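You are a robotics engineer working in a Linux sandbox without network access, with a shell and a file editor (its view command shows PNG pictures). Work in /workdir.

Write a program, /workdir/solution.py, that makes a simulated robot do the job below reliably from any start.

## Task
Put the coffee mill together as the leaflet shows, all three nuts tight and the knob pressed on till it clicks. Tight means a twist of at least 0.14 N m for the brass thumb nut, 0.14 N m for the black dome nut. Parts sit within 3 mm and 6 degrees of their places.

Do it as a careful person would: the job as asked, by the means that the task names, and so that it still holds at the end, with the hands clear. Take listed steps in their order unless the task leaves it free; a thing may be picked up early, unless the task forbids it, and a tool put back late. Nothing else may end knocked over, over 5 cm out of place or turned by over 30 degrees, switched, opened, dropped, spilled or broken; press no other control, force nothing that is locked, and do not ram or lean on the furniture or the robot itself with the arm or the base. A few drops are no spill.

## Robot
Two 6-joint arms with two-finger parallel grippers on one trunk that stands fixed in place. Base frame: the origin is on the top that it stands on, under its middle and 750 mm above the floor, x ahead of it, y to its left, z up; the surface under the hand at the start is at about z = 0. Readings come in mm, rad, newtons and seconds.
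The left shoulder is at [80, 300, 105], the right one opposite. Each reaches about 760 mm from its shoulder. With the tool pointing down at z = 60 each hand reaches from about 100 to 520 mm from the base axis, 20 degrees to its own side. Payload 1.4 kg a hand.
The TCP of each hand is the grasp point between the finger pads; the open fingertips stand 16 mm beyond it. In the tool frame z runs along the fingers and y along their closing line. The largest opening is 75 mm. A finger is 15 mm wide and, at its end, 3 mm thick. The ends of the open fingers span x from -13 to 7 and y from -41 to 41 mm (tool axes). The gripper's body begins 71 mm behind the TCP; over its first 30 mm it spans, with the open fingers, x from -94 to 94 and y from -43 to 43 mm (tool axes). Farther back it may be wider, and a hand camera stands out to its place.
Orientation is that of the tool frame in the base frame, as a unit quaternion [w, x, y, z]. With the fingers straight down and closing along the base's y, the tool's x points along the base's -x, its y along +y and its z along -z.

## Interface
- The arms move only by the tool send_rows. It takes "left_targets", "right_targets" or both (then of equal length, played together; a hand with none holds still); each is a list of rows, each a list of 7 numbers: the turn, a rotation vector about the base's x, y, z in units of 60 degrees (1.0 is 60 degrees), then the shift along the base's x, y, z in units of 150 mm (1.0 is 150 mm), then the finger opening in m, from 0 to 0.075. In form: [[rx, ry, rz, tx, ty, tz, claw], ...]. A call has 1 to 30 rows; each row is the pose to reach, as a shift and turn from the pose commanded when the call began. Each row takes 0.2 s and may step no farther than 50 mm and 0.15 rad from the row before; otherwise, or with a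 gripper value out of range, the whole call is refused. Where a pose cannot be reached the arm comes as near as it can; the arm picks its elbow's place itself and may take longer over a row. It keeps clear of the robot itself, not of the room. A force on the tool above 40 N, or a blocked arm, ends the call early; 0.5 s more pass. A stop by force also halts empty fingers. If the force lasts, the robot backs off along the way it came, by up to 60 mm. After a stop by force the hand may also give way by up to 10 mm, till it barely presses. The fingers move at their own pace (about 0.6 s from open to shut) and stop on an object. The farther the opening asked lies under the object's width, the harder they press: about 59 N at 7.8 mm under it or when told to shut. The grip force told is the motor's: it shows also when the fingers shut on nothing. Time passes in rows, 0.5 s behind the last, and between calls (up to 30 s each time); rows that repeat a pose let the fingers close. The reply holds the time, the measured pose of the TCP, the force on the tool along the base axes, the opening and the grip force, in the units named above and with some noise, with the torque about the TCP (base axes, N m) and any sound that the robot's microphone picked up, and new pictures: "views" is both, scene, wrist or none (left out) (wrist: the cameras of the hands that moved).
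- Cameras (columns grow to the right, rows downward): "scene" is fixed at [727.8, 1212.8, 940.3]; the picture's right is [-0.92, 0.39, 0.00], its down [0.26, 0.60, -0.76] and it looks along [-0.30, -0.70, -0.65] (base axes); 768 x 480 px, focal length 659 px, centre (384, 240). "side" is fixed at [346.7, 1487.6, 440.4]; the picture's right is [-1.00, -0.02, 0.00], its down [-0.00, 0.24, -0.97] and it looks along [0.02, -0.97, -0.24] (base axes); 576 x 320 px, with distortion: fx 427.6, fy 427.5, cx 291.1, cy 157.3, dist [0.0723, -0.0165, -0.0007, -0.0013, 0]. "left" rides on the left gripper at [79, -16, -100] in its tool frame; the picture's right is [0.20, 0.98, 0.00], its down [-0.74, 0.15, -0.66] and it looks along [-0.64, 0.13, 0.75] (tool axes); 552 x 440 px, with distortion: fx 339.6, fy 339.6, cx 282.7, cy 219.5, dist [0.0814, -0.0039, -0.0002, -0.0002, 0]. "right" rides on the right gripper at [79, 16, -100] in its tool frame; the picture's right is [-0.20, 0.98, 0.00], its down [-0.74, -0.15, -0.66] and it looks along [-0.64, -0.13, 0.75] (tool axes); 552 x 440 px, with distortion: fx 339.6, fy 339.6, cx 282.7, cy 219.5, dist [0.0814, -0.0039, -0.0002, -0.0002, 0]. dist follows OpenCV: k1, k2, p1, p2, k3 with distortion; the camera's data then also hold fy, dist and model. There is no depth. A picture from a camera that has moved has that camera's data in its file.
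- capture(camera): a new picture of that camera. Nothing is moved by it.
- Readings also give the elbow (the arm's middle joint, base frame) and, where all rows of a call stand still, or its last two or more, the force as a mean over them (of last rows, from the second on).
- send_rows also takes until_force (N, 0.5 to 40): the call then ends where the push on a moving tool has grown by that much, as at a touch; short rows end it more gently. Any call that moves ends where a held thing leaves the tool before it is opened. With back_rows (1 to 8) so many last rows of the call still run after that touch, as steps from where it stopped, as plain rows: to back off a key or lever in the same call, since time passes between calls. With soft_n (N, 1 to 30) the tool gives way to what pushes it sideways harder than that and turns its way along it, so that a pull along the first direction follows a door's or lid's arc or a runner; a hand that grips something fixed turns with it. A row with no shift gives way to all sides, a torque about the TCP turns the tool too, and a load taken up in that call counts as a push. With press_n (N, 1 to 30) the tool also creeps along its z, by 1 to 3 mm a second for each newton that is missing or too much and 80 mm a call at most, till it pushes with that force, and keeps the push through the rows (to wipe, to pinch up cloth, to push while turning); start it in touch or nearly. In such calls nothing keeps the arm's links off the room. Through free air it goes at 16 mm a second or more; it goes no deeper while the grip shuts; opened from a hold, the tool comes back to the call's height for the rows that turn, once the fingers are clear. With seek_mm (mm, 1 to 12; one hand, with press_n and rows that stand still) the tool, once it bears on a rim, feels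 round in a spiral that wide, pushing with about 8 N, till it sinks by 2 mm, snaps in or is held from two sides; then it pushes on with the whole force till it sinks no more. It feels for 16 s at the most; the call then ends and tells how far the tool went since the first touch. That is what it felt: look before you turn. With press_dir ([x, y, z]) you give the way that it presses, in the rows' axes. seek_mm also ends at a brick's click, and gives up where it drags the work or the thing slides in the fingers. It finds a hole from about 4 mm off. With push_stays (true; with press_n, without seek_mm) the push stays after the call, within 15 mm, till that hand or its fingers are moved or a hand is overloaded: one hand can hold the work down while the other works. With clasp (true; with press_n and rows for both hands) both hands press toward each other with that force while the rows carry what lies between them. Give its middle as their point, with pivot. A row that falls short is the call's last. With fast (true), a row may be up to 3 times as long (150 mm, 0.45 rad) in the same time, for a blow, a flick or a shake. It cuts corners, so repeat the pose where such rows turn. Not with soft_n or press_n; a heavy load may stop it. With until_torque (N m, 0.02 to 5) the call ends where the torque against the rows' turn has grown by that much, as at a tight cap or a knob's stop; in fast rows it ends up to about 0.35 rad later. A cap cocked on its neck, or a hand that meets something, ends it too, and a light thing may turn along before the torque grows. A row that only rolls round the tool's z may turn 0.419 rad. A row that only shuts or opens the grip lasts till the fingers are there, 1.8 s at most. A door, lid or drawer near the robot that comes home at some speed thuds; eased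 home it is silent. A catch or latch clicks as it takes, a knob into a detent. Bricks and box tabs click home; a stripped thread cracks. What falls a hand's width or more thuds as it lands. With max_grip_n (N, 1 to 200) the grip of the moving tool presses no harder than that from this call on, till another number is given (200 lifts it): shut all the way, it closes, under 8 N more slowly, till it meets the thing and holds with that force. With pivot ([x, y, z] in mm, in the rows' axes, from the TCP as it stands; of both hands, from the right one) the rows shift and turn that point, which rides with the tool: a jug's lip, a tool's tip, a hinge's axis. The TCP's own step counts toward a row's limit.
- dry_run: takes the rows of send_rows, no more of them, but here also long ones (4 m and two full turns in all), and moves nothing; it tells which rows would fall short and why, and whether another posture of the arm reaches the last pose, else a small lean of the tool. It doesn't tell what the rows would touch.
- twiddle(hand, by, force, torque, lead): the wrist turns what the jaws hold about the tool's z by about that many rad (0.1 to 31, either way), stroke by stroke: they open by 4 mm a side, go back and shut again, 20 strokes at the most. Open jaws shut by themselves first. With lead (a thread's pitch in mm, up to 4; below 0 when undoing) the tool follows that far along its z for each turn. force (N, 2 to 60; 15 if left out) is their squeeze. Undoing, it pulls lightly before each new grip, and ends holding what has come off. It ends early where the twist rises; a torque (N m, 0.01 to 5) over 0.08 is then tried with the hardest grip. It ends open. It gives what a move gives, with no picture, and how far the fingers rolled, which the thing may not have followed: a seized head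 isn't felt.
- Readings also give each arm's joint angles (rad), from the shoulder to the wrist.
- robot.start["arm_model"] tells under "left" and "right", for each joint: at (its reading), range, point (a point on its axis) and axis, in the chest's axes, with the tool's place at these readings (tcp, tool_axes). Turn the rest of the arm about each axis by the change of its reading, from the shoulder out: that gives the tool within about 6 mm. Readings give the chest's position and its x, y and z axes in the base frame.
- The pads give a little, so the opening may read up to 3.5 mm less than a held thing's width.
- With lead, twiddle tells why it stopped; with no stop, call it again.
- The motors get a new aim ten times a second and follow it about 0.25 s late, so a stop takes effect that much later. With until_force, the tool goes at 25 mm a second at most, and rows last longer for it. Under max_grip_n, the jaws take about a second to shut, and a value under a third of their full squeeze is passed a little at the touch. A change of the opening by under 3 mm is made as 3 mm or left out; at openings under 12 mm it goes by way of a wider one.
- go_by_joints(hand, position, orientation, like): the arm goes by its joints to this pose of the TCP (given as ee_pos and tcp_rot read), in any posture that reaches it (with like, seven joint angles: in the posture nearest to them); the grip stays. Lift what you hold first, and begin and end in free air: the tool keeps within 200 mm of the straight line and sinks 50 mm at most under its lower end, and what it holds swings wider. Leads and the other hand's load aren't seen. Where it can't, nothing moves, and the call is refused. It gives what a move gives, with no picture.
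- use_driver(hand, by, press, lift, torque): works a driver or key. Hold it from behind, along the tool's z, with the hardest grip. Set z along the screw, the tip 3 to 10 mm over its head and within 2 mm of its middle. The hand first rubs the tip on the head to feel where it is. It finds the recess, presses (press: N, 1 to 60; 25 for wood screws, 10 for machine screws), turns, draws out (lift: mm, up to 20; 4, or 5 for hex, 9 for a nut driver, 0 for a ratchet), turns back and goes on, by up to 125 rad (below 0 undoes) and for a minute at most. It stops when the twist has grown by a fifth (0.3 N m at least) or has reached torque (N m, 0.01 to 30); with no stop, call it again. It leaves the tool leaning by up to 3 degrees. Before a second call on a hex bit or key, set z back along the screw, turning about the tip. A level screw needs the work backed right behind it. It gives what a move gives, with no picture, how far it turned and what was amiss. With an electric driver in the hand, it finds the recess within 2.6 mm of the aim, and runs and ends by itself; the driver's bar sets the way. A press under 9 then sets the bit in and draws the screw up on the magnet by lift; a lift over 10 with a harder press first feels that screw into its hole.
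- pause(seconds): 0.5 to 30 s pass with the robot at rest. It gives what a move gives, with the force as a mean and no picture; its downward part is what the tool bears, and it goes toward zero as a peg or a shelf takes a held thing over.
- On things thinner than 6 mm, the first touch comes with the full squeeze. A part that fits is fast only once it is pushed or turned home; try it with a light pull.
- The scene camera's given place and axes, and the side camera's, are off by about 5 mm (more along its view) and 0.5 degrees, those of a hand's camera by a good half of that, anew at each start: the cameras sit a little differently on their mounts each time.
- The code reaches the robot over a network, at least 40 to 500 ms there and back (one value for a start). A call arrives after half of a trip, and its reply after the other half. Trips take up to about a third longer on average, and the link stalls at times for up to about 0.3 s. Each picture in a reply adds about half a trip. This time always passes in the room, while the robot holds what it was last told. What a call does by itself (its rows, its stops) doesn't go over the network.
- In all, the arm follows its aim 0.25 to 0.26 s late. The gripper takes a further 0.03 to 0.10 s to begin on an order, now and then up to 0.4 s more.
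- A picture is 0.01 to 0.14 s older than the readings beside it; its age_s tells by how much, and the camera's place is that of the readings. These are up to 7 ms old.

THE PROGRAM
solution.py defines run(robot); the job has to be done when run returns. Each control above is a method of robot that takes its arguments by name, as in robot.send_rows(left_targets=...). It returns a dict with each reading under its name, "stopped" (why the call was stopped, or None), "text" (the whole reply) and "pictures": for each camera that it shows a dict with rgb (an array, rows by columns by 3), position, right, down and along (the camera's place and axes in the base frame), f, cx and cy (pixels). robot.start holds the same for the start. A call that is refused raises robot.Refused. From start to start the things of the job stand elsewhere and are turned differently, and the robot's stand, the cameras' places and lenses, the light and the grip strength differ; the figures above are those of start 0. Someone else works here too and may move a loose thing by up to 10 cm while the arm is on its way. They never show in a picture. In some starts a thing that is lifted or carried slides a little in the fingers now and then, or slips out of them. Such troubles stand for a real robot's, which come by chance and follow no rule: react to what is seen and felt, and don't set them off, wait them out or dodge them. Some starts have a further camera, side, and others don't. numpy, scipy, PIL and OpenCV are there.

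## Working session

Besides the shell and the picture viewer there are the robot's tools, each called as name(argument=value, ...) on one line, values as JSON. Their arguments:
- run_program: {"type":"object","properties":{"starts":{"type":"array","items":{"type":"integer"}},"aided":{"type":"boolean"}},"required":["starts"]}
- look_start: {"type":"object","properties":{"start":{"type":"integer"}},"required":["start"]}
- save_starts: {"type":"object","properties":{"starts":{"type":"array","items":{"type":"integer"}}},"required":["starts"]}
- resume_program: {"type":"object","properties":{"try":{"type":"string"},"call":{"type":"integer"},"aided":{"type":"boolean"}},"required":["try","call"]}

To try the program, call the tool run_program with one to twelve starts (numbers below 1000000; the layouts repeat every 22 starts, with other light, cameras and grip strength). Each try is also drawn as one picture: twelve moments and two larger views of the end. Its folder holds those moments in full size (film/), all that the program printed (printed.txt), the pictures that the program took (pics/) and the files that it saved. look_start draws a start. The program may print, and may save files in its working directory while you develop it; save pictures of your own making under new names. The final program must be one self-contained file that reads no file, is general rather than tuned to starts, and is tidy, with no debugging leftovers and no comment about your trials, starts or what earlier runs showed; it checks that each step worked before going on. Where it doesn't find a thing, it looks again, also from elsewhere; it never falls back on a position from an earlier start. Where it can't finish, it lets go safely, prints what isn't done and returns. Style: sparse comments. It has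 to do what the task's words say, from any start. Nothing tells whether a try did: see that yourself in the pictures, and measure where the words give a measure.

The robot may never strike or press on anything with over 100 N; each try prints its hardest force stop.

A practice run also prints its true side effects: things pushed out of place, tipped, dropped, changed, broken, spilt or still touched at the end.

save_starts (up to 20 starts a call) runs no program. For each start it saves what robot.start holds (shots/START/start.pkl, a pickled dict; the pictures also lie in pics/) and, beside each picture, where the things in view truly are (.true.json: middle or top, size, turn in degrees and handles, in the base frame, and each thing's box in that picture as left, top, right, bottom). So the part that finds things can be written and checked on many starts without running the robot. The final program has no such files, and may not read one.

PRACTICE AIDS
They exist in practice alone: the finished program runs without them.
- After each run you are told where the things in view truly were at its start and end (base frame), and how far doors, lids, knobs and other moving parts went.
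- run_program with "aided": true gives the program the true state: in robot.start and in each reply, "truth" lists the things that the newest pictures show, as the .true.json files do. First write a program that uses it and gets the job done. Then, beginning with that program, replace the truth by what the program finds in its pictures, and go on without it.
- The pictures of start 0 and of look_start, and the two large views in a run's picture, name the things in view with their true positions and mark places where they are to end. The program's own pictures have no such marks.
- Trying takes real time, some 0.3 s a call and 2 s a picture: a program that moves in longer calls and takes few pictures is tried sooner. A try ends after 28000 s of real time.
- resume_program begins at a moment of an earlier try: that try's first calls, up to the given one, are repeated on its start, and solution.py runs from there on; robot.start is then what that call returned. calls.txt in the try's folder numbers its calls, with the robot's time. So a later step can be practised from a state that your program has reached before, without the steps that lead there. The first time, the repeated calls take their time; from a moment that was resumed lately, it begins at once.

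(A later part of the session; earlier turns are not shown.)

```bash
cd /workdir && wc -l src/*.py dev/*.py
```

```text
   138 src/10_geom.py
   168 src/20_solids.py
    76 src/25_parts.py
   206 src/30_vision.py
    81 src/40_belief.py
   267 src/50_arm.py
   326 src/60_world.py
   429 src/75_planning.py
   183 src/80_handling.py
   244 src/90_job.py
    69 dev/F0.py
    88 dev/H.py
    11 dev/O.py
    67 dev/S.py
    19 dev/X.py
     5 dev/build.py
    13 dev/d1.py
     4 dev/ed.py
    13 dev/f1.py
    27 dev/f2.py
    50 dev/f3.py
    28 dev/k1.py
    15 dev/k2.py
    54 dev/k3.py
     9 dev/k4.py
    22 dev/kin0.py
    26 dev/layouts.py
   129 dev/lib0.py
    10 dev/lst.py
     9 dev/m1.py
    16 dev/m10.py
    23 dev/m2.py
    20 dev/m3.py
    35 dev/m4.py
    12 dev/m5.py
    10 dev/m6.py
    27 dev/m7.py
    12 dev/m8.py
    11 dev/m9.py
    14 dev/mont.py
    40 dev/p1.py
    11 dev/t1.py
     8 dev/t2.py
    15 dev/t_ik.py
    12 dev/v1.py
    10 dev/v2.py
     7 dev/v3.py
    33 dev/x1.py
    26 dev/x2.py
    17 dev/x3.py
    16 dev/x4.py
    33 dev/x5.py
    32 dev/x6.py
    18 dev/x7.py
    14 dev/x8.py
     7 dev/x9.py
    12 dev/y1.py
     7 dev/y2.py
    12 dev/y3.py
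    45 dev/y4.py
     5 dev/y5.py
    23 dev/y6.py
    20 dev/y7.py
    14 dev/y8.py
    18 dev/z1.py
    14 dev/z2.py
    27 dev/z3.py
  3462 total
```

```bash
cd /workdir && cat src/00* src/10_geom.py src/20_solids.py src/25_parts.py 2>/dev/null
```

```text
"""Assemble the coffee mill: find the parts by their outlines, then fit them in the leaflet's order."""
import itertools
import math

import cv2
import numpy as np
from scipy import ndimage
from scipy.spatial import ConvexHull
from scipy.spatial.distance import cdist
from scipy.spatial.transform import Rotation

# ---------------------------------------------------------------- geometry (mm, rad)

PI = math.pi
DEG = PI / 180
UP = np.array([0.0, 0.0, 1.0])


def vec(*v):
    return np.array(v, float)


def norm(v):
    return math.sqrt(np.dot(v, v))


def unit(v):
    return v / (np.linalg.norm(v, axis=-1, keepdims=True) + 1e-12)


def wrap(a, period=2 * PI):
    return (a + period / 2) % period - period / 2


def skew(v):
    return np.array([[0, -v[2], v[1]], [v[2], 0, -v[0]], [-v[1], v[0], 0.0]])


def rot(w):
    a = norm(w)
    if a < 1e-9:
        return np.eye(3) + skew(w)
    k = skew(np.asarray(w) / a)
    return np.eye(3) + math.sin(a) * k + (1 - math.cos(a)) * k @ k


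def rotvec(R):
    v = vec(R[2, 1] - R[1, 2], R[0, 2] - R[2, 0], R[1, 0] - R[0, 1]) / 2
    s, c = norm(v), (R[0, 0] + R[1, 1] + R[2, 2] - 1) / 2
    if c < -0.99:
        return Rotation.from_matrix(R[:3, :3]).as_rotvec()
    return v if s < 1e-9 else v * (math.atan2(s, c) / s)


def rx(a):
    c, s = math.cos(a), math.sin(a)
    return np.array([[1, 0, 0], [0, c, -s], [0, s, c]])


def ry(a):
    c, s = math.cos(a), math.sin(a)
    return np.array([[c, 0, s], [0, 1, 0], [-s, 0, c]])


def rz(a):
    c, s = math.cos(a), math.sin(a)
    return np.array([[c, -s, 0], [s, c, 0], [0, 0, 1]])


def pose(p=(0, 0, 0), R=None):
    T = np.eye(4)
    T[:3, 3] = p
    if R is not None:
        T[:3, :3] = R
    return T


def flat(x, y, yaw=0.0, z=0.0):
    return pose((x, y, z), rz(yaw))


def inv(T):
    return pose(-T[:3, :3].T @ T[:3, 3], T[:3, :3].T)


def apply(T, P):
    return np.asarray(P, float) @ T[:3, :3].T + T[:3, 3]


def shifted(T, d):
    return pose(T[:3, 3] + d, T[:3, :3])


def lifted(T, height):
    T = np.array(T)
    T[..., 2, 3] += height
    return T


def turned(T, w, about):
    R = rot(w)
    return pose(about + R @ (T[:3, 3] - about), R @ T[:3, :3])


def step(T, d):
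    """T moved by the twist d = (shift, turn), given in its own axes."""
    return T @ pose(d[:3], rot(d[3:]))


def twist(A, B):
    """The twist that takes pose A to pose B."""
    R = A[:3, :3].T
    return np.concatenate([R @ (B[:3, 3] - A[:3, 3]), rotvec(R @ B[:3, :3])])


def adjoint(T):
    A = np.zeros((6, 6))
    A[:3, :3] = A[3:, 3:] = T[:3, :3]
    A[:3, 3:] = skew(T[:3, 3]) @ T[:3, :3]
    return A


def yaw_of(T):
    return math.atan2(T[1, 0] - T[0, 1], T[0, 0] + T[1, 1])


def bearing(v):
    return math.atan2(v[1], v[0])


def tilt_of(T):
    return math.acos(min(1.0, max(-1.0, T[2, 2])))


def spread(mm, deg):
    return np.diag(np.concatenate([np.broadcast_to(mm, 3), np.broadcast_to(deg, 3) * DEG]) ** 2)


# ---------------------------------------------------------------- solids

def polygon_distance(poly, Q):
    d2, inside = np.full(len(Q), np.inf), np.zeros(len(Q), bool)
    for a, b in zip(poly, np.roll(poly, -1, 0)):
        e, w = b - a, Q - a
        t = np.clip(w @ e / (e @ e + 1e-12), 0, 1)
        d2 = np.minimum(d2, (w[:, 0] - t * e[0]) ** 2 + (w[:, 1] - t * e[1]) ** 2)
        if e[1]:
            inside ^= ((a[1] > Q[:, 1]) != (b[1] > Q[:, 1])) & (w[:, 0] < w[:, 1] * e[0] / e[1])
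    return np.sqrt(d2) * np.where(inside, -1, 1)


def circle(r, n=24, x=0.0, y=0.0, phase=0.0):
    a = phase + np.arange(n) * 2 * PI / n
    return np.stack([x + r * np.cos(a), y + r * np.sin(a)], 1)


def rounded(hx, hy, r, n=4):
    return np.array([(sx * (hx - r) + r * math.cos(a), sy * (hy - r) + r * math.sin(a))
                     for k, (sx, sy) in enumerate([(1, 1), (-1, 1), (-1, -1), (1, -1)])
                     for a in np.linspace(k * PI / 2, (k + 1) * PI / 2, n + 1)])


class Piece:
    """A stack of rings: a prism or a turned form, added to a solid or cut from it."""

    def __init__(self, rings, distance, cut, frame):
        self.rings, self.local_distance, self.cut = rings, distance, cut
        self.frame = np.eye(4) if frame is None else frame

    def distance(self, P):
        return self.local_distance(apply(inv(self.frame), P))

    def edges(self):
        """Rows of: start, end and the normals of the two faces that meet there."""
        A = self.rings
        B = np.roll(A, -1, 1)
        N = unit(np.cross(B[:-1] - A[1:], B[1:] - A[:-1]))
        cap = np.broadcast_to(UP, (1,) + N.shape[1:])
        around = np.stack([A, B, np.concatenate([-cap, N]), np.concatenate([N, cap])], 2)
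        along = np.stack([A[:-1], A[1:], np.roll(N, 1, 1), N], 2)
        E = np.concatenate([around.reshape(-1, 4, 3), along.reshape(-1, 4, 3)]) @ self.frame[:3, :3].T
        E[:, :2] += self.frame[:3, 3]
        return E


def prism(poly, z0, z1, cut=False, frame=None):
    poly = np.asarray(poly, float)

    def distance(P):
        a, b = polygon_distance(poly, P[:, :2]), np.maximum(z0 - P[:, 2], P[:, 2] - z1)
        return np.minimum(np.maximum(a, b), 0) + np.hypot(np.maximum(a, 0), np.maximum(b, 0))
    return Piece(np.array([np.c_[poly, np.full(len(poly), z)] for z in (z0, z1)]), distance, cut, frame)


def box(x0, x1, y0, y1, z0, z1, cut=False, frame=None):
    return prism([(x0, y0), (x1, y0), (x1, y1), (x0, y1)], z0, z1, cut, frame)


def lathe(profile, cut=False, frame=None, n=40):
    profile = np.asarray(profile, float)
    section = np.vstack([profile, profile[::-1] * [-1, 1]])
    rings = np.array([np.c_[circle(r, n), np.full(n, z)] for r, z in profile])
    return Piece(rings, lambda P: polygon_distance(section, np.c_[np.hypot(P[:, 0], P[:, 1]), P[:, 2]]), cut, frame)


def loft(sections, cut=False, frame=None):
    """Rectangles (x0, x1, y0, y1, z), joined in the order of their z."""
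    rings = np.array([[(x0, y0, z), (x1, y0, z), (x1, y1, z), (x0, y1, z)] for x0, x1, y0, y1, z in sections], float)
    x0, x1, y0, y1, z = np.array(sections, float).T
    front, side = (np.vstack([np.c_[b, z], np.c_[a, z][::-1]]) for a, b in ((x0, x1), (y0, y1)))
    return Piece(rings, lambda P: np.maximum(polygon_distance(front, P[:, ::2]), polygon_distance(side, P[:, 1:])),
                 cut, frame)


def rod(r, z0, z1, cut=False, frame=None, n=24):
    return lathe([(r, z0), (r, z1)], cut, frame, n)


class Solid:
    """Pieces combined in order, with points along its edges and a table of distances to it."""

    def __init__(self, pieces, spacing=1.2, cell=1.0, turns=1, crisp=1.0, tilts=(0,)):
        self.pieces, self.cell, self.turns, self.crisp, self.tilts = pieces, cell, turns, crisp, np.array(tilts) * DEG
        corners = np.vstack([apply(p.frame, p.rings.reshape(-1, 3)) for p in pieces if not p.cut])
        self.lo, self.hi = corners.min(0), corners.max(0)
        self.middle = (self.lo + self.hi) / 2
        self.radius = np.linalg.norm(corners - self.middle, axis=1).max()
        self.hull = corners[ConvexHull(corners).vertices]
        E = np.vstack([p.edges() for p in pieces])
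        length = np.linalg.norm(E[:, 1] - E[:, 0], axis=1)
        count = np.ceil(length / spacing).astype(int)
        row = np.repeat(np.arange(len(E)), count)
        t = np.concatenate([(np.arange(n) + 0.5) / n for n in count if n])
        P = E[row, 0] + (E[row, 1] - E[row, 0]) * t[:, None]
        T, N1, N2 = unit(E[row, 1] - E[row, 0]), E[row, 2], E[row, 3]
        a, b = self.facing(P, T, N1), self.facing(P, T, N2)
        keep, N1, N2 = a * b != 0, N1 * a[:, None], N2 * b[:, None]
        self.source = row[keep], t[keep]
        self.P, self.T, self.N1, self.N2 = P[keep], T[keep], N1[keep], N2[keep]
        self.length = (length / np.maximum(count, 1))[row[keep]]
        self.sharp = np.sum(self.N1 * self.N2, 1) < math.cos(38 * DEG)
        self.table = None

    def resting(self, x, y, yaw, tilt=0.0):
        """The pose in which it lies on the table with its middle over (x, y)."""
        R = rz(yaw) @ ry(tilt)
        return pose((*(vec(x, y) - R[:2] @ self.middle), -(self.hull @ R[2]).min()), R)

    def sliding(self, T, mm, deg):
        """The covariance for having slid and turned on the table."""
        A = adjoint(inv(T) @ pose(apply(T, self.middle)))
        return A @ spread((mm, mm, 0.1), (0.1, 0.1, deg)) @ A.T

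    def keep_edges(self, keep):
        self.P, self.T, self.N1, self.N2, self.length, self.sharp = (
            a[keep] for a in (self.P, self.T, self.N1, self.N2, self.length, self.sharp))

    def exact(self, P):
        d = np.full(len(P), np.inf)
        for p in self.pieces:
            d = np.maximum(d, -p.distance(P)) if p.cut else np.minimum(d, p.distance(P))
        return d

    def facing(self, P, T, N):
        """+1 or -1 where a face with normal N or -N ends at the edge point, else 0."""
        S = np.cross(T, N)
        return np.sign(sum(k * (self.exact(P + 0.6 * s * S - 0.2 * k * N) < 0) for s in (1, -1) for k in (1, -1)))

    def distance(self, P):
        if self.table is None:
            self.origin = self.lo - 6
            axes = [np.arange(a, b + 6 + self.cell, self.cell) for a, b in zip(self.origin, self.hi)]
            grid = np.stack(np.meshgrid(*axes, indexing="ij"), -1)
            self.table = self.exact(grid.reshape(-1, 3)).reshape(grid.shape[:3]).astype(np.float32)
        at = (P - self.origin) / self.cell
        near = np.clip(at, 0, np.array(self.table.shape) - 1)
        d = ndimage.map_coordinates(self.table, near.T, order=1)
        return np.where(d > 0, np.hypot(d, np.linalg.norm(at - near, axis=1) * self.cell), d)

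    def hides(self, P, eye, grow=-0.3):
        """Which of the points P are hidden from the eye by this solid (all in its own axes)."""
        way = eye - P
        far = np.linalg.norm(way, axis=1)
        way = way / far[:, None]
        with np.errstate(divide="ignore", invalid="ignore"):
            a, b = (self.lo - 1 - max(grow, 0) - P) / way, (self.hi + 1 + max(grow, 0) - P) / way
        s = np.maximum(np.minimum(a, b).max(1), 0.0)
        end = np.minimum(np.maximum(a, b).min(1), far)
        hidden, live = np.zeros(len(P), bool), np.flatnonzero(s < end)
        while len(live):
            d = self.distance(P[live] + way[live] * s[live, None]) - grow
            hidden[live[d < 0]] = True
            s[live] += np.maximum(d, self.cell * 0.8)
            live = live[(d >= 0) & (s[live] < end[live])]
        return hidden

    def outline(self, eye):
        """Indices of the edge points that show from the eye, and whether each bounds a face."""
        way = unit(eye - self.P)
        a, b = np.sum(way * self.N1, 1), np.sum(way * self.N2, 1)
        rim = (a > 0) != (b > 0)
        k = np.flatnonzero(rim | (self.sharp & (a > 0) & (b > 0)))
        k = k[~self.hides(self.P[k], eye)]
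        return k, rim[k]


# ---------------------------------------------------------------- the kit, each part upright with its foot at z = 0

STUD = 51.3
STUD_TOP = 93.0
PLATE = 76.0
POCKET = 62.0
FRONT = -65.0
SILL = 9.5
EAR = 4.5
CRANK = 85.0
SPINDLE_TOP = 105.0
FORWARD = pose(R=rx(PI / 2))
DIAGONAL = flat(0, 0, PI / 4)


def kit():
    studs = [flat(s * STUD, s * STUD) for s in (1, -1)]
    body = [prism(rounded(65.1, 65.1, 8.1), POCKET, PLATE), box(-65, 65, FRONT, 65, SILL, 54.2),
            prism(rounded(68.1, 68.1, 4.7, 2), 54.2, POCKET), box(-69.9, 69.9, FRONT, 69.9, 0, SILL),
            box(-46.2, 46.2, FRONT, 46, SILL, 54.2, True), prism(circle(21.9, 16), POCKET, PLATE, True),
            box(-27.6, 27.6, -4.85, 4.85, POCKET, PLATE, True), rod(4.5, 54.2, POCKET, True),
            box(7.5, 16.8, -9.1, 9.1, 54.2, POCKET, True), box(-16.8, -7.5, -9.1, 9.1, 54.2, POCKET, True)]
    body += [rod(2.7, PLATE, STUD_TOP, frame=at) for at in studs]
    drawer = [box(-44.45, 44.45, 0, 107.35, 0, 35.6), box(-39.6, 39.6, 0, 102.45, 4.2, 35.6, True),
              box(-51.75, 51.75, -7.9, 0, 0, 41.5),
              lathe([(4, 7.9), (4, 19.1), (8.8, 21.1), (8.8, 26.3), (5.5, 28.6)], frame=pose((0, 0, 21.3)) @ FORWARD)]
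    ring = [rod(20.85, 0, 21.7, n=40), box(-26.5, 26.5, -4.1, 4.1, 0, 11.5), lathe([(13.4, 0), (16.3, 21.7)], True)]
    spindle = [rod(4, -8, 0), lathe([(12.1, 0), (12.4, 5.9), (6.5, 20.4)]), rod(4.92, 20.4, 84),
               box(-3.35, 3.35, -3.35, 3.35, 84, 92.4), rod(2.75, 92.4, SPINDLE_TOP)]
    block = [prism(rounded(35, 35, 6, 3), 0, 14)]
    ear = [(30, -14.2)] + [(72.55 + 12.1 * math.sin(a), -12.1 * math.cos(a)) for a in np.linspace(0, PI, 7)] + [(30, 14.2)]
    hopper = [rod(33.7, 0, EAR, n=20), prism(np.vstack([ear, np.negative(ear)]), 0, EAR, frame=DIAGONAL),
              lathe([(27, EAR), (27, 12.2), (40.1, 35.9), (40.1, 45.8)]), rod(22, 0, 10.3, True),
              lathe([(17.1, 10.3), (37, 35.9), (37, 45.8)], True), box(-37.8, 37.8, -2.1, 2.1, 37.7, 45.8),
              rod(9.4, 36.5, 45.8), rod(5.7, 36.5, 45.8, True)]
    hopper += [rod(3.9, 0, EAR, True, at) for at in studs]
    nut = [rod(6.8, 0, 5), rod(10.6, 5, 14.7), rod(3.7, 0, 14.7, True)]
    lid = [lathe([(41.1, 0), (41.1, 2.7), (14.95, 5.4), (14.95, 13.6)]), rod(5.2, 0, 13.6, True)]
    wheel = [rod(19.45, 0, 9.6, n=40), rod(5.6, 0, 9.6, True)]
    crank = [rod(11.75, 0, 7.4, n=14), rod(8.9, 0, 7.4, frame=flat(CRANK, 0), n=14), box(0, CRANK, -7, 7, 0, 7.4),
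             rod(2.95, 7.4, 23.2, frame=flat(CRANK, 0)), box(-4, 4, -4, 4, 0, 7.4, True)]
    dome = [lathe([(10.75, 0), (10.75, 12.3), (9, 16.4), (5.1, 19.2), (0.5, 20)])]
    knob = [lathe([(9.9, 0), (9.9, 18.4), (14.4, 26.7), (13.9, 31.5), (12.6, 34.4), (6.9, 38.4), (0.5, 40)]),
            rod(3.5, 0, 16, True)]
    easel = [prism([(0, 0), (135, 265), (193, 0)], -210, 210, frame=pose((0, -96.5, 0), np.eye(3)[[2, 0, 1]]))]
    return {"body": Solid(body, 2, 1.5), "drawer": Solid(drawer, 2, 1.5), "ring": Solid(ring, turns=2),
            "spindle": Solid(spindle, 1, 0.8, turns=4), "block": Solid(block, 2, 1.5, turns=4),
            "hopper": Solid(hopper, 1.6, 1.2, turns=2), "nut": Solid(nut, 1, 0.8, turns=0),
            "lid": Solid(lid, turns=0), "wheel": Solid(wheel, turns=0, crisp=0.7), "crank": Solid(crank),
            "dome": Solid(dome, 1, 0.8, turns=0), "knob": Solid(knob, turns=0, tilts=(80.4, 0)), "easel": Solid(easel, 6, 6)}


# ---------------------------------------------------------------- the gripper, in tool axes

TIP = 15.0
PAD = vec(-1.5, 0, 11)
OPEN = 75.0
FINGER = [(-75, 5.6, 3.95, 23, -64), (-63.5, 5.7, 3.05, 22.9, -48.7), (-30.8, 5.8, 0.95, 7.25, -11.2),
          (-5.4, 5.9, -0.5, 2.6, 14.7)]
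SLIDE = (-94, 6, -48, 48, -95, -62)


def finger(side, width=0.0):
    sections = [(x0, x1, *sorted((side * y0, side * y1)), z) for x0, x1, y0, y1, z in FINGER]
    return loft(sections, frame=pose((0, side * width / 2, 0)))


def finger_skin():
    x0, x1, y0, y1, z = np.array(FINGER).T
    points = []
    for level in (14.7, 12, 8, 4, 0, -5, -11, -18, -26, -35, -45, -55):
        a, b, c, d = (np.interp(level, z, v) for v in (x0, x1, y0, y1))
        points += [(x, y, level) for x in np.linspace(a, b, 4 if level > 5 else 6) for y in (c, d)]
    return np.array(points)
```

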